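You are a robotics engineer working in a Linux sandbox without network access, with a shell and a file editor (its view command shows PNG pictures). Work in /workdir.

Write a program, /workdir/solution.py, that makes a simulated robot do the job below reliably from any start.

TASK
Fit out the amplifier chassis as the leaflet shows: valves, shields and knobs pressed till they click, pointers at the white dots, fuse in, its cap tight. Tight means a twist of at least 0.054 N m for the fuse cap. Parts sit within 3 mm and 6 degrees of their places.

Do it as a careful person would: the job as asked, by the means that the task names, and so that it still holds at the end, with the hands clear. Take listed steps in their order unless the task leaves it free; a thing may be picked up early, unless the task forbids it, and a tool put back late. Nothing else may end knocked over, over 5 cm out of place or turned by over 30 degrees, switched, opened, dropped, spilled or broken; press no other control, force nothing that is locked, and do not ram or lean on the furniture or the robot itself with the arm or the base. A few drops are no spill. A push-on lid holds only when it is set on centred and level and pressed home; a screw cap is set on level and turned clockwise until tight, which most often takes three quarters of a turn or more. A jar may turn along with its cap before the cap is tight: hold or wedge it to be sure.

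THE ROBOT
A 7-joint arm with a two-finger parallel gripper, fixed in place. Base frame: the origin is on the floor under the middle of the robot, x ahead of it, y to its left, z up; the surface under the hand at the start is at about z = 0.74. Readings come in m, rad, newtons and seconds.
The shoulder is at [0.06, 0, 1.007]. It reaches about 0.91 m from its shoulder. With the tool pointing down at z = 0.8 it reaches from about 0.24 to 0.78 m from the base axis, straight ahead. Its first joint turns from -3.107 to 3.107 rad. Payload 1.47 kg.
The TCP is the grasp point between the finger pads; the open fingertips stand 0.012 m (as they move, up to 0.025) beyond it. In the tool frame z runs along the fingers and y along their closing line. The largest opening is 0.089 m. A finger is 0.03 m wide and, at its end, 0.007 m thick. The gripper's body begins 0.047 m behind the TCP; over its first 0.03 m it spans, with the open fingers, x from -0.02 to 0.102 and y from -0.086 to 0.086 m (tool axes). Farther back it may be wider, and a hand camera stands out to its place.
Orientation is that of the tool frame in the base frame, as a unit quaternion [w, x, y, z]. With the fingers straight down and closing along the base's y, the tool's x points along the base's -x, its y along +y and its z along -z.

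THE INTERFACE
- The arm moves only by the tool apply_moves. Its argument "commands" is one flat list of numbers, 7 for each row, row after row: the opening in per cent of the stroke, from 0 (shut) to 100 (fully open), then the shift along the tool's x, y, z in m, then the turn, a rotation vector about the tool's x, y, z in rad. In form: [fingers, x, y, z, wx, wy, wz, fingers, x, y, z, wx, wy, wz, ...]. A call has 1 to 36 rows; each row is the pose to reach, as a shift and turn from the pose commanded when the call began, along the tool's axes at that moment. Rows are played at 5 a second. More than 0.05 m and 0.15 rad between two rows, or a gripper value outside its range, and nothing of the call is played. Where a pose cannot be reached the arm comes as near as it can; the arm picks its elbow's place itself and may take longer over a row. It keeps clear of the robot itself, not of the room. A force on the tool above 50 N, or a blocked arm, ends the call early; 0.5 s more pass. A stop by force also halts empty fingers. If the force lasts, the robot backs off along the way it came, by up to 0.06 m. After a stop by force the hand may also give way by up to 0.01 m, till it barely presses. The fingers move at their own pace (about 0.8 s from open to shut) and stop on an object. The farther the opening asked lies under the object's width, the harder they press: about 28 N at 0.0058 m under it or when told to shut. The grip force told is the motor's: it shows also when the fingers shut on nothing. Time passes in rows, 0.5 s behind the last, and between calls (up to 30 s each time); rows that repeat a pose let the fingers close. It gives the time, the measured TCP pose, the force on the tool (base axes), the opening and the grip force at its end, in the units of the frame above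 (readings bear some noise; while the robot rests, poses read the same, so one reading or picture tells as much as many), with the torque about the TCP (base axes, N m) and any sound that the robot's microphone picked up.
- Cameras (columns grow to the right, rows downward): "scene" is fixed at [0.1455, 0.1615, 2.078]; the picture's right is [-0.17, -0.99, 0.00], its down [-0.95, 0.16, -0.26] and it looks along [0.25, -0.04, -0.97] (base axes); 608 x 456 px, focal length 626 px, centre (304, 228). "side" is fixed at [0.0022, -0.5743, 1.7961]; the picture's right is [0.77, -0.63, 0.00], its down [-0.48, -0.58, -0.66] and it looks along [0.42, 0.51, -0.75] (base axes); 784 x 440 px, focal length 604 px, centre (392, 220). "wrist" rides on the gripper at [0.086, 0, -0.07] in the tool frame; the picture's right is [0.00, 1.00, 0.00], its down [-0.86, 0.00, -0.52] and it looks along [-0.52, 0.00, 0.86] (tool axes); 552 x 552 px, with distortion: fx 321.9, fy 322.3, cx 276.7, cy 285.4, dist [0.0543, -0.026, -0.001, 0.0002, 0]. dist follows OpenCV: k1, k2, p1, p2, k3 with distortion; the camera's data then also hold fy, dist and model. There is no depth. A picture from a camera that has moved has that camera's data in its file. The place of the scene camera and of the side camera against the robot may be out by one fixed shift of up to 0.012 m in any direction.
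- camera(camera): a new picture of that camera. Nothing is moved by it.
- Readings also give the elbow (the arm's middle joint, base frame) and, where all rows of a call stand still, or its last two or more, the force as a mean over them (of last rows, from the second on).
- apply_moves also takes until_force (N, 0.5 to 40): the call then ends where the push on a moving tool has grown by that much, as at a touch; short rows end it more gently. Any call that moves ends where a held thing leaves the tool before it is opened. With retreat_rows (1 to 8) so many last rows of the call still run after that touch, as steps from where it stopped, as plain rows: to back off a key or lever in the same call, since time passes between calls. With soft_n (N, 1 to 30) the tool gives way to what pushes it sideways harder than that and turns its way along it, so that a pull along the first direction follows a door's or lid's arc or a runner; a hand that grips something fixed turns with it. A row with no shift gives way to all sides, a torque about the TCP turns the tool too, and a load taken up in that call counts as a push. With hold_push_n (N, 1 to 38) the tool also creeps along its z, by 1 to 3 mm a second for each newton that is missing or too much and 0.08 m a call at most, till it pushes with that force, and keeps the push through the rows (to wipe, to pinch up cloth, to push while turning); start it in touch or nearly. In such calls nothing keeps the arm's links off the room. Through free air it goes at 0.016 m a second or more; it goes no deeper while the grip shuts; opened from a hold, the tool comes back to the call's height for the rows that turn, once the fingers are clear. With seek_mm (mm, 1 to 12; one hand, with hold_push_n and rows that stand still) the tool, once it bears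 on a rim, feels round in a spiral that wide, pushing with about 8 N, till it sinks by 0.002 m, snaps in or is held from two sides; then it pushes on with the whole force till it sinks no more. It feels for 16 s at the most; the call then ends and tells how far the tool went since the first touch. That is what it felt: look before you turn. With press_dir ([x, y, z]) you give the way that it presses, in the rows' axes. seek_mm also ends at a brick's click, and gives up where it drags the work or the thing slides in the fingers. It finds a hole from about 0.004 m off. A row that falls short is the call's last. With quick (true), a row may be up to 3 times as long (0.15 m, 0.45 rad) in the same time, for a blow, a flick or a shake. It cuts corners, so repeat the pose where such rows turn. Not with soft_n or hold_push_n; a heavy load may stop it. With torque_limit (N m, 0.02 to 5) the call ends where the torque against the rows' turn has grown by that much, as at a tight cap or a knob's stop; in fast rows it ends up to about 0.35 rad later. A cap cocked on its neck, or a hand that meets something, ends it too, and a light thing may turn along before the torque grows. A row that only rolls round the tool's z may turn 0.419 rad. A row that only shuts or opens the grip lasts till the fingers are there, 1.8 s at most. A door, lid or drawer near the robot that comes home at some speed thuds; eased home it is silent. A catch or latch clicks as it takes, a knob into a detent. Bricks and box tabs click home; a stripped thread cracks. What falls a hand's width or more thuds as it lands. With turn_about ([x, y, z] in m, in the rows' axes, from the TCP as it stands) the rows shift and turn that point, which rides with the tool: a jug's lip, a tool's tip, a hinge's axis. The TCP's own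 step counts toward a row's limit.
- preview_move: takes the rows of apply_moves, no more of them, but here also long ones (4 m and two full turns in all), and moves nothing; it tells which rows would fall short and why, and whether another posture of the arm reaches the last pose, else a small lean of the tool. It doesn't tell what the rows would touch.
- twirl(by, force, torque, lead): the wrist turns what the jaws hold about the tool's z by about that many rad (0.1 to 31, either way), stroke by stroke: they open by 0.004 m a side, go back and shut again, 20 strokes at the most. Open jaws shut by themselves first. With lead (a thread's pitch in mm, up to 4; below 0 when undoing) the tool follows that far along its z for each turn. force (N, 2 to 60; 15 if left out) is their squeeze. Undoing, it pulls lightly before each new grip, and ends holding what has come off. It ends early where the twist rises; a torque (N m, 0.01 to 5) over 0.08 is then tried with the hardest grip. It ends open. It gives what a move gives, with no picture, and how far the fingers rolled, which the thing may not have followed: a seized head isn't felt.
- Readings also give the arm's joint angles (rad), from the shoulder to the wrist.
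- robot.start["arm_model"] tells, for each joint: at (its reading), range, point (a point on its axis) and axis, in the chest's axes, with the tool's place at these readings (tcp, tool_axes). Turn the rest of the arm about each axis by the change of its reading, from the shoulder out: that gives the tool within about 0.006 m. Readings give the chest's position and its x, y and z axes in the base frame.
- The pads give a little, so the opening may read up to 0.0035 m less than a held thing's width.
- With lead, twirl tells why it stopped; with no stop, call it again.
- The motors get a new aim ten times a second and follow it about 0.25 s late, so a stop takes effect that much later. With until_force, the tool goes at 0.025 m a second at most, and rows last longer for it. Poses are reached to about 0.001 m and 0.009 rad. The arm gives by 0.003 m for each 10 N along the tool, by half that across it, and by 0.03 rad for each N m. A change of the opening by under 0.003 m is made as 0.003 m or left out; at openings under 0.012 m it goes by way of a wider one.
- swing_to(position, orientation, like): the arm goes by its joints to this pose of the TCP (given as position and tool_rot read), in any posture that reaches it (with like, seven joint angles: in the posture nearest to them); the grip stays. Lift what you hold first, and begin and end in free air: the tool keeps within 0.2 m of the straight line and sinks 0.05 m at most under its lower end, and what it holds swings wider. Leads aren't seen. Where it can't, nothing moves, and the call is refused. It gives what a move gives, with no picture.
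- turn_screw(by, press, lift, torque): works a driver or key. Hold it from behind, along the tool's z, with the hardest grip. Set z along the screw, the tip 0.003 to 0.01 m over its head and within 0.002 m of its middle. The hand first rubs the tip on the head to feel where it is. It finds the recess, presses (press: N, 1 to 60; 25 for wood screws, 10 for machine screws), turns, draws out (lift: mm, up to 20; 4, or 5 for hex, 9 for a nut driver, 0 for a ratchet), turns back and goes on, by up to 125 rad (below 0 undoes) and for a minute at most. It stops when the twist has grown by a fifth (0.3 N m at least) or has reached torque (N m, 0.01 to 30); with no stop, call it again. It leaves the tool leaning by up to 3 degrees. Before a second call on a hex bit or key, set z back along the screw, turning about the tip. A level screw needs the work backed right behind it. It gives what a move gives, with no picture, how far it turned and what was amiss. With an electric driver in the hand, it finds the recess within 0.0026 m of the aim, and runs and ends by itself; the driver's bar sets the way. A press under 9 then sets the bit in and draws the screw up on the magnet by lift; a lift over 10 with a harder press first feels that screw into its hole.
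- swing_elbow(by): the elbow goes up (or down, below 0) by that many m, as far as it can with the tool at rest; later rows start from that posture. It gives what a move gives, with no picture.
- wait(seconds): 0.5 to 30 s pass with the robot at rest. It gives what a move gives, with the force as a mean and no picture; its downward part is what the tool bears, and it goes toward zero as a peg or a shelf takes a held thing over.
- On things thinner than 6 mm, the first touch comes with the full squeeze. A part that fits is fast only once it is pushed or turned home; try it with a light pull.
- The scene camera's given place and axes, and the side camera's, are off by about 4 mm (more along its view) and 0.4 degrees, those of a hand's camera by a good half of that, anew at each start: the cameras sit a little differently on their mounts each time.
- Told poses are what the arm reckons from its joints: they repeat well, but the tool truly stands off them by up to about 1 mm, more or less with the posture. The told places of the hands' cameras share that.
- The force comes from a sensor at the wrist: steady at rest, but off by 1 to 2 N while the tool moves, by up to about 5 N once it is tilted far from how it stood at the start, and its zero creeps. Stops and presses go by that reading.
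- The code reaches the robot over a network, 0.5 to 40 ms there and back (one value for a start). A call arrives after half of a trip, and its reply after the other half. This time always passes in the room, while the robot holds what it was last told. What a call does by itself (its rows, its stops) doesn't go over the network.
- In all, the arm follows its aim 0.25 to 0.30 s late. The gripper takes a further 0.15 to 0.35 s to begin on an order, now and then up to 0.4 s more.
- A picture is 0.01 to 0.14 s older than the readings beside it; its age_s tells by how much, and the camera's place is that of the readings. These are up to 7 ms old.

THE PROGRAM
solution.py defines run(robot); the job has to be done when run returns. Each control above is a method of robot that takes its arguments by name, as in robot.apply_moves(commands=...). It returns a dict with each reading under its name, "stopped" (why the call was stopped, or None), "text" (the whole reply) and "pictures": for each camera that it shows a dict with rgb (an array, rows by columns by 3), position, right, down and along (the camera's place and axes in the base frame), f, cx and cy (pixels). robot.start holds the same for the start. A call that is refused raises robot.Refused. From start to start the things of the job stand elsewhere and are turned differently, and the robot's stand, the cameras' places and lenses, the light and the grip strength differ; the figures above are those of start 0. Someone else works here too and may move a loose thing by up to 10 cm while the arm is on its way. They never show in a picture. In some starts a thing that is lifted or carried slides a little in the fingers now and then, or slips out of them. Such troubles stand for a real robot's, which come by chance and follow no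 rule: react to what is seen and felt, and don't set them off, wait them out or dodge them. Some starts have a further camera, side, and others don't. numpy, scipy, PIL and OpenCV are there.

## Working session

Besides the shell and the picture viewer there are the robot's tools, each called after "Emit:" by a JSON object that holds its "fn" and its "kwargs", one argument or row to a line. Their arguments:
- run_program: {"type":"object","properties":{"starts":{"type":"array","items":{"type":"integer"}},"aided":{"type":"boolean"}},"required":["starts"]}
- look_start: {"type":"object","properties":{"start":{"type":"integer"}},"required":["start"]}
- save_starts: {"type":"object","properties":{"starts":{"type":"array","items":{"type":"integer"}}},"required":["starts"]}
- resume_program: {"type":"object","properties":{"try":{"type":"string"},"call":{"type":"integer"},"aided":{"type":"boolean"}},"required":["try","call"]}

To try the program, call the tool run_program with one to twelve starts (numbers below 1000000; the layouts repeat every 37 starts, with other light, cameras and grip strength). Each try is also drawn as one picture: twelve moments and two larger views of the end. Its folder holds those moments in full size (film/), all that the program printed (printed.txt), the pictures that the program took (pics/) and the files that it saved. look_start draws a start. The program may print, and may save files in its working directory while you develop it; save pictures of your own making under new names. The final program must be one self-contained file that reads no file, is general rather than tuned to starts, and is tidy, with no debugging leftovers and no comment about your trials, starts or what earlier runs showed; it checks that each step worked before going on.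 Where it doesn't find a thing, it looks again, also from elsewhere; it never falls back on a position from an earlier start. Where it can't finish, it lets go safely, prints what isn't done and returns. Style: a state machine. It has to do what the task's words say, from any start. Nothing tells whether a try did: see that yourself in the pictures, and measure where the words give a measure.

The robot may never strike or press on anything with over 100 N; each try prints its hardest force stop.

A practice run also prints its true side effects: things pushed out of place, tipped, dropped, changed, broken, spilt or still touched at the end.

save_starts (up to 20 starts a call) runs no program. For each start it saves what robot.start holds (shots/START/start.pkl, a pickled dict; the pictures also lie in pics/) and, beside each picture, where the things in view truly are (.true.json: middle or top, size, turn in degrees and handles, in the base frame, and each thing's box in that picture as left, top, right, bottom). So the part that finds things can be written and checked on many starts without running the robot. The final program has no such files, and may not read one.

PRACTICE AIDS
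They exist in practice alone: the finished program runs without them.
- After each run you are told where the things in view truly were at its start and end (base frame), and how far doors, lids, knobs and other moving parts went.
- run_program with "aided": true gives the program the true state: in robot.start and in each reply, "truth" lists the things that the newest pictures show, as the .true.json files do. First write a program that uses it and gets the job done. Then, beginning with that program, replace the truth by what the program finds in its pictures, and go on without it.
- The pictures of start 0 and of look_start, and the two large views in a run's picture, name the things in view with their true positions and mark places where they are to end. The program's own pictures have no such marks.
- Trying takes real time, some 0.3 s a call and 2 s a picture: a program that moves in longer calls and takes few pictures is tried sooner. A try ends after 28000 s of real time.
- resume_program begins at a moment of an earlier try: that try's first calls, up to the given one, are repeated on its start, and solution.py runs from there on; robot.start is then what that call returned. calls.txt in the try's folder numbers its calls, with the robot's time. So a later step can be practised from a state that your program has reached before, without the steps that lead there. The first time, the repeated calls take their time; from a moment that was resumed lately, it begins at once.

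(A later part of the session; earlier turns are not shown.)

View /workdir/tmp/a.png

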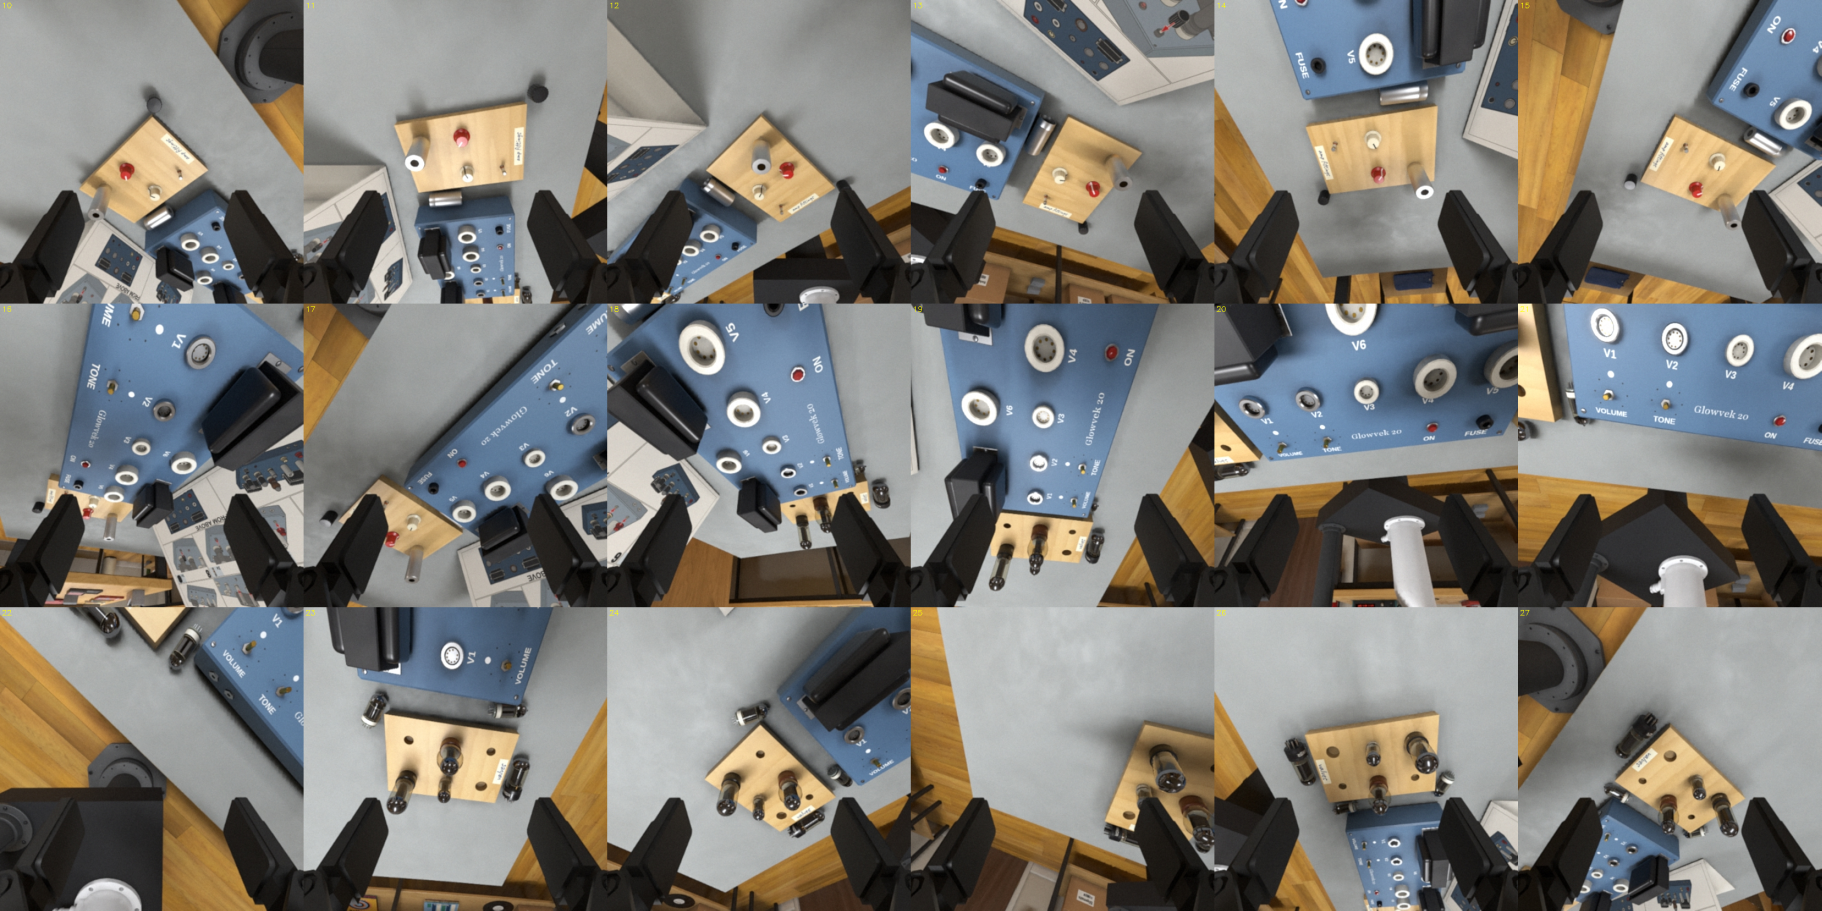

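```bash
cd /workdir && wc -l src/* dev/* && cat build.sh && cat src/a_base.py src/b_shapes.py
```

```text
   160 src/a_base.py
   242 src/b_shapes.py
   182 src/c_vision.py
   171 src/d_world.py
   137 src/e_arm.py
   105 src/f_plan.py
    85 src/g_eyes.py
    22 dev/hook.py
     1 dev/layouts.py
    18 dev/p1.py
    18 dev/p2.py
    36 dev/p3.py
    36 dev/p4.py
    34 dev/p5.py
    40 dev/p6.py
    70 dev/plib.py
    20 dev/q1.py
  1377 total
#!/bin/bash
# build.sh [extra dev files...]: joins src/*.py (+ extras) into solution.py; tmp/sol.py is always the plain join
cd /workdir; cat src/[a-z]_*.py > tmp/sol.py; cat tmp/sol.py "$@" > solution.py; python -m py_compile solution.py; rm -rf __pycache__
"""Fits out the valve amplifier chassis as its leaflet shows.

The hand camera finds the furniture and the parts by matching their known shapes to the edges and
colours of several pictures. A state machine then takes the leaflet's steps in order: it fetches
each part, stands it up if it lies about, sets it in by touch, presses or screws it home and checks it.
"""
import functools
import itertools
from dataclasses import dataclass, field
from enum import Enum, auto

import cv2
import numpy as np
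from scipy.spatial.transform import Rotation

# ------------------------------------------------------------------------------------ geometry

MM = 0.001
X, Y, Z = np.eye(3)


def norm(v):
    return np.sqrt(dot(v, v))


def dot(a, b):
    return np.einsum('...i,...i', a, b)


def unit(v):
    return v / np.maximum(norm(v), 1e-9)[..., None]


def angle_between(a, b):
    return np.arccos(np.clip(dot(unit(a), unit(b)), -1, 1))


def wrap(angle):
    return (angle + np.pi) % (2 * np.pi) - np.pi


def ramp(x, zero, one):
    return np.clip((x - zero) / (one - zero), 0, 1)


def vec(x=0.0, y=0.0, z=0.0):
    return np.stack(np.broadcast_arrays(x, y, z), -1).astype(float)


def round_about(count):
    return np.arange(count) * 2 * np.pi / count


def combinations(*choices):
    """Every combination of the choices, as one flat array for each."""
    return [grid.ravel() for grid in np.meshgrid(*choices, indexing='ij')]


def pose(position=np.zeros(3), axes=np.eye(3)):
    """A 4 x 4 transform. Like the helpers below, it also works on whole stacks."""
    position, axes = np.asarray(position), np.asarray(axes)
    result = np.zeros(np.broadcast_shapes(position.shape[:-1], axes.shape[:-2]) + (4, 4))
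    result[..., :3, :3], result[..., :3, 3], result[..., 3, 3] = axes, position, 1
    return result


def shift(x=0.0, y=0.0, z=0.0):
    return pose(vec(x, y, z))


def turn(axis, angle=1.0):
    vector = np.asarray(angle, float)[..., None] * axis
    return pose(axes=Rotation.from_rotvec(vector.reshape(-1, 3)).as_matrix().reshape(vector.shape + (3,)))


def place_of(frame):
    return frame[..., :3, 3]


def axis_of(frame, index=2):
    return frame[..., :3, index]


def tilt_of(frame):
    return angle_between(axis_of(frame), Z)


def inverse(frame):
    back = np.swapaxes(frame[..., :3, :3], -1, -2)
    return pose(-(back @ place_of(frame)[..., None])[..., 0], back)


def rotate(frame, vectors):
    return vectors @ np.swapaxes(frame[..., :3, :3], -1, -2)


def transform(frame, points):
    return rotate(frame, points) + (place_of(frame) if np.ndim(points) == 1 else place_of(frame)[..., None, :])


def turn_between(start, end):
    """The rotation vector, in base axes, that takes one frame's axes to the other's."""
    change = end[..., :3, :3] @ np.swapaxes(start[..., :3, :3], -1, -2)
    return Rotation.from_matrix(change.reshape(-1, 3, 3)).as_rotvec().reshape(change.shape[:-1])


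def nudge(frame, step):
    """The frame shifted by step[:3] and turned about its own origin by step[3:], in base axes."""
    return pose(place_of(frame) + step[..., :3], (turn(step[..., 3:]) @ frame)[..., :3, :3])


def step_between(start, end):
    return np.concatenate([place_of(end) - place_of(start), turn_between(start, end)], -1)


def aligned(frame, direction):
    """The frame turned the shortest way till its z points in that direction."""
    swing = unit(np.cross(axis_of(frame), direction)) * angle_between(axis_of(frame), direction)[..., None]
    return nudge(frame, np.concatenate([0 * swing, swing], -1))


@dataclass
class Solid:
    """A box, or a cylinder about z, that blocks the view and the hand."""
    frame: np.ndarray
    half: np.ndarray
    cylinder: bool = False

    @classmethod
    def box(cls, x, y, z):
        span = np.array([x, y, z]) * MM
        return cls(pose(span.mean(1)), np.ptp(span, axis=1) / 2)

    def at(self, frame):
        return Solid(frame @ self.frame, self.half, self.cylinder)

    def corners(self):
        return transform(self.frame, vec(*combinations(*[(-1, 1)] * 3)) * self.half)

    def distance(self, points):
        local = np.abs(transform(inverse(self.frame), points))
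        gap = local - self.half
        if self.cylinder:
            gap = np.stack([norm(local[..., :2]) - self.half[0], gap[..., 2]], -1)
        return norm(np.maximum(gap, 0)) + np.minimum(gap.max(-1), 0)

    def depth(self, eye, rays):
        """How far each ray runs from the eye till it enters the solid."""
        back = inverse(self.frame)
        eye, rays = transform(back, eye), rotate(back, rays) + 1e-12
        walls = (-self.half - eye) / rays, (self.half - eye) / rays
        near, far = np.minimum(*walls).max(-1), np.maximum(*walls).min(-1)
        if self.cylinder:
            level = dot(rays[..., :2], rays[..., :2])
            middle = -dot(rays[..., :2], eye[:2]) / level
            chord = np.sqrt(np.maximum(middle ** 2 - (eye[:2] @ eye[:2] - self.half[0] ** 2) / level, 0))
            near, far = np.maximum(near, middle - chord), np.minimum(far, middle + chord)
        return np.where((near < far) & (near > 0), near, np.inf)


# -------------------------------------------------------------------------------------- shapes
# Sizes in the tables of this section are millimetres.

DARK, PALE, WHITE, RED, CREAM, STEEL, BLUE, WOOD, GREY = range(9)


def spread(weights, count):
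    """Indices of so many samples, laid out evenly by weight."""
    total = np.cumsum(weights)
    return np.searchsorted(total, (np.arange(count) + 0.5) / count * total[-1])


class Lathe:
    """A round thing, with the edges and colours that it shows from any side.

    profile: (height, radius) from the middle of the foot round to the middle of the top.
    rings: (height, radius, weight) of circles that show as edges inside its outline.
    zones: (from height, to height, tone, weight) of its colours.
    faint: the height below which the outline is too frayed to use.
    """

    sight = 0.95

    def __init__(self, profile, rings=(), zones=((0, 100, STEEL, 1),), faint=-1):
        self.profile = np.array(profile) * MM
        self.rings, self.zones, self.faint = rings, zones, faint * MM
        self.length, self.radius = self.profile.max(0)
        self.section = np.zeros((1000, 250), np.uint8)
        cv2.fillPoly(self.section, [np.int32(np.round(self.profile[:, ::-1] * 1e4) + (0, 5))], 1)
        self.section = cv2.erode(self.section, np.ones((7, 7)))
        self.known = {}

    def hides(self, points, eye):
        ahead = points + unit(eye - points) * np.geomspace(MM, 60 * MM, 14)[:, None, None]
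        rows = np.clip(ahead[..., 2] * 1e4 + 5.5, 0, 999).astype(int)
        return self.section[rows, np.minimum(norm(ahead[..., :2]) * 1e4 + 0.5, 249).astype(int)].any(0)

    def seen_from(self, eye, count):
        """Edge points, their tangents, colour spots and their tones for an eye in the x-z plane."""
        around = round_about(72)
        out, along = vec(np.cos(around), np.sin(around)), vec(-np.sin(around), np.cos(around))
        edges = [(out * r * MM + Z * h * MM, along, np.full(72, w * r * MM * around[1])) for h, r, w in self.rings]
        spots, faced = [], None
        for (h0, r0), (h1, r1) in itertools.pairwise(self.profile):
            size = np.hypot(h1 - h0, r1 - r0)
            rise, flare = (h1 - h0) / size, (r1 - r0) / size
            ring, normals = out * r0 + Z * h0, out * rise - Z * flare
            faces = dot(normals, eye - ring) > 0
            if faced is not None and h0 > self.faint:
                edges.append((ring, along, (faces != faced) * r0 * around[1]))
            faced = faces
            steps = int(size / MM) + 1
            for run in (np.arange(steps) + 0.5) / steps * size:
                h, r = h0 + rise * run, r0 + flare * run
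                graze = (r + flare * (eye[2] - h) / rise) / eye[0] if rise > 0 else 1
                if abs(graze) < 1 and h > self.faint:
                    side = vec(graze, np.sqrt(1 - graze ** 2) * np.array([-1, 1]))
                    edges.append((side * r + Z * h, side * flare + Z * rise, np.full(2, size / steps)))
                ring = out * r + Z * h
                area = np.maximum(dot(normals, unit(eye - ring)) - 0.15, 0) ** 2 * r * size / steps
                spots += [(ring, np.full(72, tone), area * weight + 1e-15)
                          for low, high, tone, weight in self.zones if low <= h / MM <= high]
        points, tangents, weights = map(np.concatenate, zip(*edges))
        weights = weights * norm(np.cross(tangents, unit(eye - points))) * ~self.hides(points, eye)
        order = np.argsort(points[:, 1] > 0, kind='stable')
        chosen = order[spread(weights[order], count)]
        places, tones, areas = map(np.concatenate, zip(*spots))
        order = np.random.default_rng(0).permutation(len(places))[:1500]
        order = order[np.argsort(places[order, 2], kind='stable')]
        shown = order[spread(areas[order] * (1e-6 + ~self.hides(places[order], eye)), count // 2)]
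        return points[chosen], tangents[chosen], places[shown], tones[shown]

    def marks(self, frames, eye, count):
        """As seen_from, in the base frame, for a stack of poses."""
        axes = axis_of(frames)
        sight = eye - place_of(frames) - axes * self.length / 2
        side = unit(np.cross(axes, sight + 1e-7 * X))
        facing = pose(place_of(frames), np.stack([np.cross(side, axes), side, axes], -1)).astype(np.float32)
        slope, remove = angle_between(axes, sight) // 0.06, np.round(3 * np.log(np.clip(norm(sight), 0.07, 0.4)))
        keys, which = np.unique(slope + 1j * remove, return_inverse=True)
        for key in keys:
            if (key, count) not in self.known:
                angle = (key.real + 0.5) * 0.06
                place = vec(abs(np.sin(angle)), 0, np.cos(angle)) * np.exp(key.imag / 3) + Z * self.length / 2
                self.known[key, count] = self.seen_from(place, count)
        points, tangents, spots, tones = (np.float32(column)[which]
                                          for column in zip(*(self.known[key, count] for key in keys)))
        return transform(facing, points), rotate(facing, tangents), transform(facing, spots), tones.astype(int)


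class Fixture:
    """A piece of furniture: straight edges, coloured patches, round fittings and solids."""

    sight = 1.4

    def __init__(self, name, outlines, patches, solids, fittings=()):
        self.name, self.solids, self.fittings = name, solids, fittings
        lines = [np.linspace(a, b, int(norm(b - a) / 0.008) + 4)[1:-1]
                 for outline in outlines for a, b in itertools.pairwise(np.array(outline) * MM)]
        self.points = np.concatenate(lines)
        self.tangents = np.concatenate([0 * line + unit(line[-1] - line[0]) for line in lines])
        self.spots = np.concatenate([spots for _, spots in patches]) * MM
        self.tones = np.concatenate([np.full(len(spots), tone) for tone, spots in patches])

    def marks(self, frames, eye, count):
        local_eye = transform(inverse(frames[0]), eye)
        rounds = [lathe.marks(pose(place)[None], local_eye, count // 2) for lathe, place in self.fittings]
        points = np.concatenate([self.points] + [marks[0][0] for marks in rounds])
        tangents = np.concatenate([self.tangents] + [marks[1][0] for marks in rounds])
        return transform(frames, points), rotate(frames, tangents), transform(frames, self.spots), self.tones


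def rectangle(x, y, z):
    return [(-x, -y, z), (x, -y, z), (x, y, z), (-x, y, z), (-x, -y, z)]


def lattice(xs, ys, z):
    return vec(*combinations(xs, ys), z)


def border(x, y, z):
    steps = np.linspace(-0.8, 0.8, 4)
    return np.concatenate([lattice((-x, x), steps * y, z), lattice(steps * x, (-y, y), z)])


def on_leaflet(points):
    return transform(LEAFLET_FACE, np.array(points) * MM) / MM


def socket(inner, outer, height):
    return Lathe([(0, 0), (0, outer), (height, outer), (height, inner), (1, inner), (1, 0)],
                 rings=[(height, outer, 0.7), (height, inner, 1)])


def block(name, height):
    return Fixture(name, [rectangle(70, 100, height)],
                   [(WOOD, border(60, 94, height)), (WOOD, lattice([0], (-50, -20, 20, 50), height)),
                    (GREY, border(86, 116, 0)), (CREAM, lattice((-25, -8, 8, 25), [-84], height))],
                   [Solid.box((-70, 70), (-100, 100), (0, height))])


@dataclass(eq=False)
class Kind:
    """A sort of part. bulk: the cylinders (from, to, radius) that it fills; the last is the one to grip."""
    name: str
    shape: Lathe
    bulk: list
    lying_tilt: float = 90
    lying_height: float = 0
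    stands: bool = True

    def __post_init__(self):
        self.length, self.radius = self.shape.length, self.shape.radius
        self.solids = [Solid(shift(z=(low + high) / 2), vec(r, r, (high - low) / 2), True)
                       for low, high, r in np.array(self.bulk) * MM]


def knob(name, tone):
    shape = Lathe([(8, 0), (8, 3), (0, 3), (0, 12.5), (1.5, 12.5), (3.5, 9.8), (20, 9.2), (20, 0)],
                  [(20, 9.2, 0.7), (0, 12.5, 0.7), (0, 3, 1.5)], [(0, 20, tone, 1)])
    return Kind(name, shape, [(0, 3, 12.5), (3, 20, 9.7)], 101, 10.4)


SMALL_VALVE = Kind('small valve', Lathe(
    [(0, 0), (0, 6), (7, 6), (7, 9.5), (9, 10.4), (45, 10.4), (49, 9.3), (52, 6.5), (54, 2), (57, 1), (57, 0)],
    [(11, 10.5, 1), (17.5, 10.5, 2)], [(12, 17, PALE, 3), (21, 54, DARK, 1)], faint=7.5),
    [(0, 7, 6), (47, 57, 8), (7, 47, 10.4)], 90, 10.5, stands=False)
BLACK_VALVE = Kind('black valve', Lathe(
    [(0, 0), (0, 9.5), (12, 9.5), (12, 16), (31, 16), (31, 14), (78, 14), (84, 12.5), (89, 8), (91, 3), (91, 0)],
    [(31, 16, 0.5), (12, 16, 0.5)], [(12, 31, DARK, 1.5), (40, 91, DARK, 1)], faint=11.5),
    [(0, 12, 9.5), (12, 31, 16), (80, 91, 11), (31, 80, 14)], 92, 15, stands=False)
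BROWN_VALVE = Kind('brown valve', Lathe(
    [(0, 0), (0, 9.5), (12, 9.5), (12, 16), (29, 16), (29, 13.5), (40, 16.5), (52, 18.3), (60, 17), (68, 13),
     (76, 12), (81, 9), (85, 3), (85, 0)],
    [(29, 16, 0.5)], [(12, 29, RED, 4), (42, 85, DARK, 1)], faint=11.5),
    [(0, 12, 9.5), (12, 40, 16), (64, 85, 12), (40, 64, 17.8)], 88, 17.5, stands=False)
SHIELD = Kind('shield', Lathe(
    [(61, 0), (61, 12.3), (0, 12.3), (0, 13.3), (10, 13.3), (11, 14), (62, 14), (62, 0)],
    [(62, 14, 0.7), (62, 5.8, 2), (0, 12.8, 1), (10.5, 13.8, 0.5)], [(15, 62, STEEL, 1)]),
    [(0, 62, 14)], 90, 14)
RED_KNOB, CREAM_KNOB = knob('red knob', RED), knob('cream knob', CREAM)
FUSE = Kind('fuse', Lathe(
    [(0, 0), (0, 3.1), (32, 3.1), (32, 0)],
    [(32, 3.1, 0.5), (26, 3.1, 1), (18, 3.1, 1), (14, 3.1, 1), (6, 3.1, 1), (0, 3.1, 0.5)],
    [(0, 13, STEEL, 1), (15, 17, RED, 2), (19, 32, STEEL, 1)]),
    [(0, 32, 3.2)], 90, 3.2, stands=False)
CAP = Kind('fuse cap', Lathe(
    [(8, 0), (8, 7.5), (0, 7.5), (0, 10.8), (23, 10.8), (23, 0)],
    [(23, 10.8, 0.3), (0, 7.5, 0.7)], [(0, 22.5, DARK, 1), (22.5, 23, DARK, 0.3)]),
    [(0, 23, 10.8)], 89, 10.8)

PLATE = 55
SEATS = {name: vec(x, y, PLATE) * MM for name, (x, y) in {
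    'V1': (-122, -6), 'V2': (-61, -6), 'V3': (0, -6), 'V4': (63, -2), 'V5': (126, -2), 'V6': (0, 60),
    'VOLUME': (-122, -64), 'TONE': (-61, -64), 'FUSE': (126, -64)}.items()}
SOCKETS = {'V1': socket(6.9, 11.3, 7.2), 'V3': socket(6.8, 12.2, 6.7), 'V4': socket(10, 17.6, 12.3),
           'VOLUME': socket(0.1, 3, 14), 'FUSE': socket(3.1, 7.1, 8.7)}
SOCKETS.update(V2=SOCKETS['V1'], V5=SOCKETS['V4'], V6=SOCKETS['V4'], TONE=SOCKETS['VOLUME'])
WHITE_DOT = Lathe([(0, 0), (0, 3.1), (0.01, 3.1), (0.01, 0)], [(0, 3.1, 9)])
CHASSIS = Fixture(
    'chassis', [rectangle(159, 94, PLATE)],
    [(BLUE, lattice((-148, -92, -30, 30, 95, 148), (-80, -42), PLATE)),
     (BLUE, lattice((-35, 35), (15, 50, 85), PLATE)), (BLUE, lattice((-148, -92, 152), [0], PLATE)),
     (WHITE, np.array([SEATS[name] / MM + (x, 0, 9) for name in ('V3', 'V4', 'V5', 'V6') for x in (-9, 9)])),
     (DARK, lattice((-128, -103, -78, 80, 104, 128), [62], 105)), (GREY, border(190, 125, 0)[::2])],
    [Solid.box((-160, 160), (-95, 95), (0, PLATE)), Solid.box((-143, -62), (37, 88), (PLATE, 113)),
     Solid.box((66, 142), (37, 88), (PLATE, 105)), Solid.box((64, 76), (-70, -58), (PLATE, 63))],
    [(SOCKETS[name], SEATS[name]) for name in SEATS]
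    + [(WHITE_DOT, vec(x, -44.1, PLATE) * MM) for x in (-120, -60)])
VALVE_BLOCK, FITTINGS_BLOCK = block('valve block', 22), block('fittings block', 16)
LEAFLET_FACE = shift(y=-0.0965) @ turn(X, np.radians(60))
LEAFLET = Fixture(
    'leaflet',
    [on_leaflet(np.add(rectangle(210, 152, 0), (0, 153, 0))), on_leaflet(np.add(rectangle(57, 34, 0), (100, 46, 0)))],
    [(BLUE, on_leaflet(np.concatenate([lattice((60, 100, 140), (25, 58), 0), lattice((-125, -95, -70), [35], 0),
                                       lattice((-170, -135), [210], 0)]))),
     (WHITE, on_leaflet(np.concatenate([lattice((-185, -20, 20, 182), (20, 65), 0), lattice((110, 185), [292], 0)])))],
    [Solid.box((-210, 210), (0, 306), (-6, 0)).at(LEAFLET_FACE), Solid.box((-210, 210), (55, 97), (0, 265)),
     Solid.box((-210, 210), (0, 55), (0, 165)), Solid.box((-210, 210), (-50, 0), (0, 78))])

OPEN = 0.0888
LENS = shift(0.0856, 0, -0.0697) @ turn(Y, -0.543) @ turn(Z, np.pi / 2)


def fingertip(width):
    """How far the fingertips stand beyond the TCP; they swing forward as the jaws shut."""
    return np.sqrt(0.055 ** 2 - (width / 2 - 0.009) ** 2) - 0.030


def hand_solids(width):
    """The gripper and its camera in the tool frame."""
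    h, t = width / 2 / MM, fingertip(width) / MM
    solids = [Solid.box((-26, 26), (-52, 52), (-70, -47)), Solid.box((-38, 38), (-52, 52), (-150, -70)),
              Solid.box((-58, -30), (-17, 17), (-125, -88)), Solid.box((72, 108), (-14, 14), (-125, -70)),
              Solid.box((38, 72), (-14, 14), (-150, -100))]
    for side in (-1, 1):
        solids += [Solid.box((-x, x), (side * y0, side * y1), z) for x, y0, y1, z in (
            (15.5, h, h + 7, (t - 11, t)), (15.5, h, h + 13, (t - 42, t - 11)), (15.5, h, h + 21, (t - 60, t - 42)),
            (8, h + 13, h + 34, (t - 70, t - 48)), (8, h + 20, 56 + 0.7 * h, (-90, -40)))]
    return solids
```

```bash
cd /workdir && cat src/c_vision.py src/d_world.py
```

```text
# -------------------------------------------------------------------------------------- vision

def sample(image, pixels):
    flat = np.float32(pixels).reshape(-1, 2)
    rows = np.resize(flat, (len(flat) // 4096 + 1, min(len(flat) + 1, 4096), 2))
    found = cv2.remap(image, rows, None, cv2.INTER_LINEAR, borderMode=cv2.BORDER_REPLICATE)
    return found.reshape((-1,) + image.shape[2:])[:len(flat)].reshape(pixels.shape[:-1] + image.shape[2:])


def table_colour(pictures):
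    """The log colour of the grey top, which fills much of these pictures."""
    logs = np.log(np.concatenate([picture['rgb'][::4, ::4].reshape(-1, 3) for picture in pictures]) + 4.0)
    logs = logs[logs.min(1) > np.log(70)]
    colour = np.zeros(3)
    for limit in (0.25, 0.12, 0.06):
        tint = np.ptp(logs - colour, axis=1)
        colour = np.median(logs[tint <= max(limit, np.quantile(tint, 0.05))], 0)
    return colour


class View:
    """A picture with its camera, its edge directions and its tones."""

    def __init__(self, picture, grey, mount=np.eye(4), hand=()):
        axes = np.stack([picture['right'], picture['down'], picture['along']], -1)
        self.told = pose(picture['position'], Rotation.from_matrix(axes).as_matrix())
        self.camera, self.hand = self.told @ mount, list(hand)
        self.focal = np.float32([picture['f'], picture.get('fy', picture['f'])])
        self.centre = np.float32([picture['cx'], picture['cy']])
        self.lens = np.float32(picture.get('dist', np.zeros(5)))
        rgb = np.float32(picture['rgb'])
        self.size = np.array(rgb.shape[1::-1])
        self.image = 1.3 * np.log(cv2.GaussianBlur(rgb, (0, 0), 0.6) + 70)
        across, down = (cv2.Sobel(self.image, -1, *order) / 8 for order in ((1, 0), (0, 1)))
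        energy = dot(across, across) + dot(down, down) + 1e-9
        self.contrast = np.sqrt(energy)
        doubled = np.stack([dot(across, across) - dot(down, down), 2 * dot(across, down)], -1)
        self.grain = doubled * (1 / (energy + 0.02 * self.contrast + 0.035 ** 2))[..., None]
        self.tones = self.sort_colours(np.log(cv2.GaussianBlur(rgb, (0, 0), 0.9) + 4) - np.float32(grey))
        self.depths = None

    @staticmethod
    def sort_colours(logs):
        light, red, yellow = logs.mean(-1), logs[..., 0] - logs[..., 1], logs[..., 1] - logs[..., 2]
        warm = red + yellow
        plain, lit = ramp(abs(warm), 0.42, 0.25), ramp(light, -1.1, -0.7)
        tones = {DARK: ramp(light, -0.35, -0.8), PALE: ramp(light, -0.5, 0.05) * plain,
                 WHITE: ramp(light, -0.05, 0.15) * plain, RED: ramp(red - yellow, 0, 0.15) * ramp(red, 0.15, 0.3),
                 CREAM: ramp(warm, 0.06, 0.13) * ramp(warm, 0.45, 0.33) * lit, STEEL: plain * lit,
                 BLUE: ramp(warm, -0.15, -0.3), GREY: ramp(abs(warm), 0.16, 0.09) * lit,
                 WOOD: ramp(warm, 0.28, 0.4) * ramp(warm, 0.9, 0.72) * ramp(yellow - red, 0, 0.06) * lit}
        return np.uint8(255 * np.stack([tones[tone] for tone in sorted(tones)], -1))

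    @property
    def eye(self):
        return place_of(self.camera)

    def project(self, points):
        """Pixels of the points, and their distances (infinite outside the picture)."""
        local = transform(inverse(self.camera).astype(points.dtype), points.reshape(-1, 3)).reshape(points.shape)
        depth = np.maximum(local[..., 2], 1e-4)
        x, y = np.clip(local[..., 0] / depth, -1.1, 1.1), np.clip(local[..., 1] / depth, -1.1, 1.1)
        k1, k2, p1, p2, _ = self.lens
        r2 = x * x + y * y
        scale = 1 + r2 * (k1 + k2 * r2) + 2 * (p1 * y + p2 * x)
        u, v = (x * scale + p2 * r2) * self.focal[0] + self.centre[0], (y * scale + p1 * r2) * self.focal[1] + self.centre[1]
        inside = (u > 2) & (v > 2) & (u < self.size[0] - 3) & (v < self.size[1] * (0.91 if self.hand else 0.99))
        return np.stack([u, v], -1), np.where(inside, norm(local), np.inf)

    def shade(self, solids):
        """Notes how far the eye sees at each pixel before the hand or one of these solids is in the way."""
        pixels = np.float32(np.stack(np.meshgrid(*(np.arange(0, n, 2) for n in self.size)), -1))
        flat = (pixels + 0.5 - self.centre) / self.focal
        r2 = dot(flat, flat)
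        flat /= (1 + r2 * (self.lens[0] + self.lens[1] * r2))[..., None]
        rays = rotate(self.camera, unit(vec(flat[..., 0], flat[..., 1], 1)))
        self.depths = np.full(rays.shape[:2], 9.0, np.float32)
        for solid in self.hand + list(solids):
            corners = self.project(solid.corners())[0] / 2
            low, high = np.maximum(corners.min(0) - 4, 0).astype(int), np.maximum(corners.max(0) + 5, 0).astype(int)
            area = np.s_[low[1]:high[1], low[0]:high[0]]
            self.depths[area] = np.minimum(self.depths[area], solid.depth(self.eye, rays[area]))
        return self

    def find(self, points):
        """Pixels of the points, whole and exact, and which of them are in plain sight."""
        pixels, distances = self.project(points)
        columns, rows = np.moveaxis(np.clip(pixels + 0.5, 0, self.size - 1).astype(int), -1, 0)
        return pixels, (rows, columns), distances < self.depths[rows // 2, columns // 2] + 0.006

    def tone_match(self, spots, tones):
        _, cells, seen = self.find(spots)
        return self.tones[cells + (tones,)] * seen / np.float32(255), seen

    def edge_match(self, points, tangents, blur):
        pixels, _, seen = self.find(points)
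        run = unit(self.project(points + tangents * np.float32(MM))[0] - pixels)
        width = min(blur * self.focal[0] / np.median(norm(points[:, 0] - self.eye)), 6)
        grain = sample(cv2.GaussianBlur(self.grain, (0, 0), width) if blur else self.grain, pixels)
        match = grain[..., 0] * (run[..., 1] ** 2 - run[..., 0] ** 2) - 2 * grain[..., 1] * run[..., 0] * run[..., 1]
        return (match * seen).mean(-1), seen.mean(-1)

    def edge_offsets(self, points, tangents, reach):
        """For points in sight: the way across their edge, how far off the picture has it, and a weight."""
        seen = self.find(points)[2]
        points, tangents = points[seen], tangents[seen]
        normals, pixel = unit(np.cross(tangents, points - self.eye)), norm(points - self.eye) / self.focal[0]
        steps = np.arange(-2 * reach - 1, 2 * reach + 1.01, 0.25)
        line = points[:, None] + (normals * pixel[:, None])[:, None] * steps[:, None]
        beside = (tangents * pixel[:, None])[:, None]
        strip = sum(sample(self.image, self.project(line + k * beside)[0]) for k in (-1, 0, 1)) / 3
        slope, steps = norm(strip[:, 4:] - strip[:, :-4]), steps[2:-2]
        before, here, after = slope[:, :-2], slope[:, 1:-1], slope[:, 2:]
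        merit = (here >= before) * (here > after) * here / (here + 0.06) * np.exp(-0.5 * (steps[1:-1] / reach) ** 2)
        best = np.arange(len(points)), merit.argmax(1)
        fine = 0.125 * (after - before)[best] / np.maximum((2 * here - before - after)[best], 1e-6)
        return points, normals, (steps[1:-1][best[1]] + np.clip(fine, -0.2, 0.2)) * pixel, merit[best], pixel


def match(shape, frames, views, blur=0.0, count=96, edges=True):
    """How well the views bear out the shape at each pose: by its edges, and by its tones."""
    along = np.zeros((2, len(frames)))
    within = np.zeros((2, len(frames), shape.marks(frames[:1], Z, count)[2].shape[1]), np.float32)
    for view in views:
        near = np.flatnonzero(angle_between(place_of(frames) - view.eye, axis_of(view.camera)) < shape.sight)
        for batch in np.array_split(near, len(near) // 8000 + 1) if len(near) else ():
            points, tangents, spots, tones = shape.marks(frames[batch], view.eye, count)
            within[:, batch] += view.tone_match(spots, tones)
            if edges:
                along[:, batch] += view.edge_match(points, tangents, blur)
    return along[0] / np.maximum(along[1], 0.8), (within[0] / np.maximum(within[1], 1)).mean(-1)


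def fit(shape, frame, views, freedom, reaches=(3, 2, 1.2, 1), mount=None):
    """Moves the shape till its edges lie on those of the views.

    freedom: its columns are the steps (shift, turn) that the pose may be off by. With a mount, the
    hand camera's place on the wrist is corrected as well, in place. Returns the pose and its covariance.
    """
    start, count = frame, freedom.shape[1]
    slack = np.diag([3 * MM] * 3 + [0.005] * 3) * (mount is not None)
    state, information = np.zeros(count + 6), np.eye(count + 6)
    for reach in reaches:
        rows, misses, weights = [np.zeros((0, count + 6))], [[]], [[]]
        for view in views:
            points, tangents = (column[0] for column in shape.marks(frame[None], view.eye, 128)[:2])
            if view.find(points)[2].any():
                points, normals, offsets, merit, pixel = view.edge_offsets(points, tangents, reach)
                own = np.hstack([normals, np.cross(points - place_of(frame), normals)]) @ freedom
                axes = view.camera[:3, :3]
                lens = -np.hstack([normals @ axes, np.cross(points - view.eye, normals) @ axes]) @ slack
                rows.append(np.hstack([own, lens]) / pixel[:, None])
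                misses.append(offsets / pixel)
                weights.append(merit)
        rows, misses, weights = map(np.concatenate, (rows, misses, weights))
        misses = misses + rows @ state
        for _ in range(5):
            trust = 2 * weights / (1 + ((misses - rows @ state) / (0.5 * reach)) ** 2)
            information = (rows.T * trust) @ rows + np.eye(count + 6)
            state = np.linalg.solve(information, (rows.T * trust) @ misses)
        frame = nudge(start, freedom @ state[:count])
        if mount is not None:
            mount[:] = nudge(np.eye(4), slack @ state[count:])
            for view in views:
                view.camera = view.told @ mount
    return frame, freedom @ np.linalg.inv(information)[:count, :count] @ freedom.T


def freedoms(slide=0.0, rise=0.0, lean=0.0, spin=0.0):
    return np.diag([slide, slide, rise, lean, lean, spin])


def climb(merit, frame, freedom, rounds=5, tries=120):
    """The pose of highest merit near the frame, by a random search that narrows down."""
    draws = np.random.default_rng(0).normal(size=(rounds, tries, freedom.shape[1]))
    draws[:, 0] = 0
    for k, draw in enumerate(draws):
        frames = nudge(frame, draw @ freedom.T * 0.6 ** k)
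        frame = frames[np.argmax(merit(frames))]
    return frame


# ----------------------------------------------------------------------------- finding things

TABLE = 0.74


def best_apart(frames, merits, count, gap, turn_gap):
    """The poses of highest merit that differ from one another by a gap or a turn."""
    found, merits = [], merits.copy()
    while len(found) < count and len(merits) and merits.max() > 0:
        found.append(frames[merits.argmax()])
        alike = np.einsum('nij,ij->n', frames[:, :3, :3], found[-1][:3, :3]) > 1 + 2 * np.cos(turn_gap)
        merits[alike & (norm(place_of(frames) - place_of(found[-1])) < gap)] = 0
    return found


def grid_around(centre, radius, step):
    offsets = vec(*combinations(*[np.arange(-radius, radius, step)] * 2))
    return centre + offsets[norm(offsets) < radius]


@dataclass(eq=False)
class Part:
    kind: Kind
    frame: np.ndarray
    merit: float = 0.0
    seat: str = None

    @property
    def middle(self):
        return transform(self.frame, Z * self.kind.length / 2)

    @property
    def solids(self):
        return [solid.at(self.frame) for solid in self.kind.solids]

    def overlaps(self, other):
        spine = transform(self.frame, vec(z=np.linspace(0.1, 0.9, 9) * self.kind.length))
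        return min(solid.distance(spine).min() for solid in other.solids) < 2 * MM


def likeness(kind, frames, views, blur=0.0, count=96):
    edges, tones = match(kind.shape, frames, views, blur, count)
    return edges * ramp(tones, 0.0, 0.8)


def lying(kind, places, headings, slope=0.0):
    """Poses of a part on its side, its middle over each place and its top toward each heading."""
    return (pose(places + Z * kind.lying_height * MM)[:, None] @ turn(Z, headings)
            @ turn(Y, np.radians(kind.lying_tilt) + slope) @ shift(z=-kind.length / 2)).reshape(-1, 4, 4)


def end_for_end(kind, frame):
    return frame @ shift(z=kind.length) @ turn(X, np.pi)


def about_middle(kind, frame, freedom):
    """The same freedoms, but turning the part about its middle and not its foot."""
    return np.vstack([freedom[:3] + np.cross(axis_of(frame) * kind.length / 2, freedom[3:].T).T, freedom[3:]])


class World:
    """What is known of the table and all that stands on it."""

    def __init__(self):
        self.fixtures, self.parts, self.bare = {}, [], np.zeros((0, 3))

    @property
    def table(self):
        return self.fixtures[CHASSIS][2, 3] if self.fixtures else TABLE

    def furniture(self):
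        return [solid.at(frame) for fixture, frame in self.fixtures.items() for solid in fixture.solids]

    def solids(self, without=None):
        return self.furniture() + [solid for part in self.parts if part is not without for solid in part.solids]

    def gap(self, fixture, places):
        """How far the places lie outside a block's or the chassis's outline, seen from above."""
        if fixture not in self.fixtures:
            return np.ones(places.shape[:-1])
        local = np.abs(transform(inverse(self.fixtures[fixture]), places))
        return (local - fixture.solids[0].half)[..., :2].max(-1)

    def ground(self, places):
        """The places moved up or down on to what would bear a thing there."""
        rise = sum((self.gap(fixture, places) < 0) * 2 * fixture.solids[0].half[2]
                   for fixture in (CHASSIS, VALVE_BLOCK, FITTINGS_BLOCK))
        return vec(places[..., 0], places[..., 1], self.table + rise)

    def find_fixture(self, fixture, views, centre, radius):
        """The likeliest pose of a piece of furniture on the table around the centre, and its merit."""
        def by_tone(frames):
            return match(fixture, frames, views, edges=False)[1]

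        def by_both(frames):
            edges, tones = match(fixture, frames, views, 0.003, 48)
            return tones + edges

        places = grid_around(centre, radius, 0.025)
        for other in {CHASSIS, VALVE_BLOCK, FITTINGS_BLOCK} - {fixture}:
            places = places[self.gap(other, places) > 0.05]
        frames = (pose(places)[:, None] @ turn(Z, round_about(30))).reshape(-1, 4, 4)
        if fixture is LEAFLET:
            frames = frames[dot(axis_of(frames, 1), place_of(frames)) > 0]
        rough = np.array([climb(by_tone, frame, freedoms(0.012, spin=0.1), 4)
                          for frame in best_apart(frames, by_tone(frames), 8, 0.05, 0.5) or frames[:1]])
        frame = climb(by_both, rough[by_tone(rough).argmax()], freedoms(0.006, spin=0.04))
        return frame, by_tone(frame[None])[0]

    def tell_blocks_apart(self, views):
        """The blocks differ in height; the valves belong in the taller one."""
        views = [view.shade([]) for view in views]

        def top(fixture):
            frame = fit(fixture, self.fixtures[fixture], views, freedoms(0.005, 0.01, 0, 0.04), (4, 3, 2, 1))[0]
            return frame[2, 3] + 2 * fixture.solids[0].half[2]

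        low, high = (self.fixtures[fixture] for fixture in sorted((FITTINGS_BLOCK, VALVE_BLOCK), key=top))
        self.fixtures.update({FITTINGS_BLOCK: low, VALVE_BLOCK: high})

    def holes(self, kind):
        """Poses of this kind of part when it stands in a hole of its block."""
        if kind is FUSE and FITTINGS_BLOCK in self.fixtures:
            places = lattice(np.arange(-60, 61, 1.5), np.arange(-90, 91, 1.5), 5)
            return self.fixtures[FITTINGS_BLOCK] @ pose(places * MM)
        if kind in (SMALL_VALVE, BLACK_VALVE, BROWN_VALVE) and VALVE_BLOCK in self.fixtures:
            places = lattice((-35, 35), (-65, 0, 65), 22 - kind.bulk[0][1])
            return self.fixtures[VALVE_BLOCK] @ pose(places * MM)
        return np.zeros((0, 4, 4))

    def busy_places(self, views, centre, radius):
        """Places on the table where the views agree that something may be. Notes the bare ones, too."""
        places = self.ground(grid_around(centre, radius, 0.004))
        seen, busy, grey = np.zeros((3, len(places)))
        for view in views:
            _, cells, shown = view.find(places + Z * 0.008)
            lively = cv2.dilate(cv2.blur(view.contrast, (3, 3)), np.ones((13, 13))) > 0.05
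            seen += shown
            busy += shown & (lively[cells] | (view.tones[cells + (DARK,)] > 200))
            grey += shown & ~lively[cells] & (view.tones[cells + (GREY,)] > 200)
        bare = places[(seen > 1) & (grey == seen) & (busy == 0) & (places[:, 2] < self.table + MM)]
        self.bare = np.concatenate([self.bare[norm((self.bare - centre)[:, :2]) > radius], bare])
        return places[(seen > 0) & (busy > 0.7 * seen)]

    def candidates(self, kind, places, views, count):
        """The likeliest poses of a kind of part at these places, however it may rest."""
        edge = np.minimum(self.gap(VALVE_BLOCK, places), self.gap(FITTINGS_BLOCK, places))
        beside = places[(edge > 0) & (edge < kind.length / 2)] + Z * 0.009
        frames = [self.holes(kind), pose(places), lying(kind, places, round_about(32 if kind.length > 0.03 else 16))]
        if kind.stands:
            frames.append(end_for_end(kind, pose(places)))
        if kind.length > 0.05:
            frames += [lying(kind, beside, round_about(24), slope) for slope in (-0.33, 0.33)]
        frames = np.concatenate(frames)
        frames = frames[np.argsort(-match(kind.shape, frames, views, count=12, edges=False)[1])]
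        frames = frames[:len(frames) // (2 if kind is SHIELD else 12) + 1]
        merits = likeness(kind, frames, views, 0.0015, 32)
        return [self.settle(kind, frame, views) for frame in best_apart(frames, merits, count, 0.012, 0.8)]

    def settle(self, kind, frame, views):
        """The part as it fits the views best near this pose."""
        slope = abs(tilt_of(frame) - np.radians(kind.lying_tilt))
        if slope > 1:
            freedom = freedoms(0.002)
        else:
            freedom = freedoms(0.002, 0.003, 0.08, 0.1) if slope > 0.1 else freedoms(0.002, spin=0.1)
        frame = climb(lambda frames: likeness(kind, frames, views, count=48), frame,
                      about_middle(kind, frame, freedom), 4, 60)
        return Part(kind, frame, likeness(kind, frame[None], views)[0])
```

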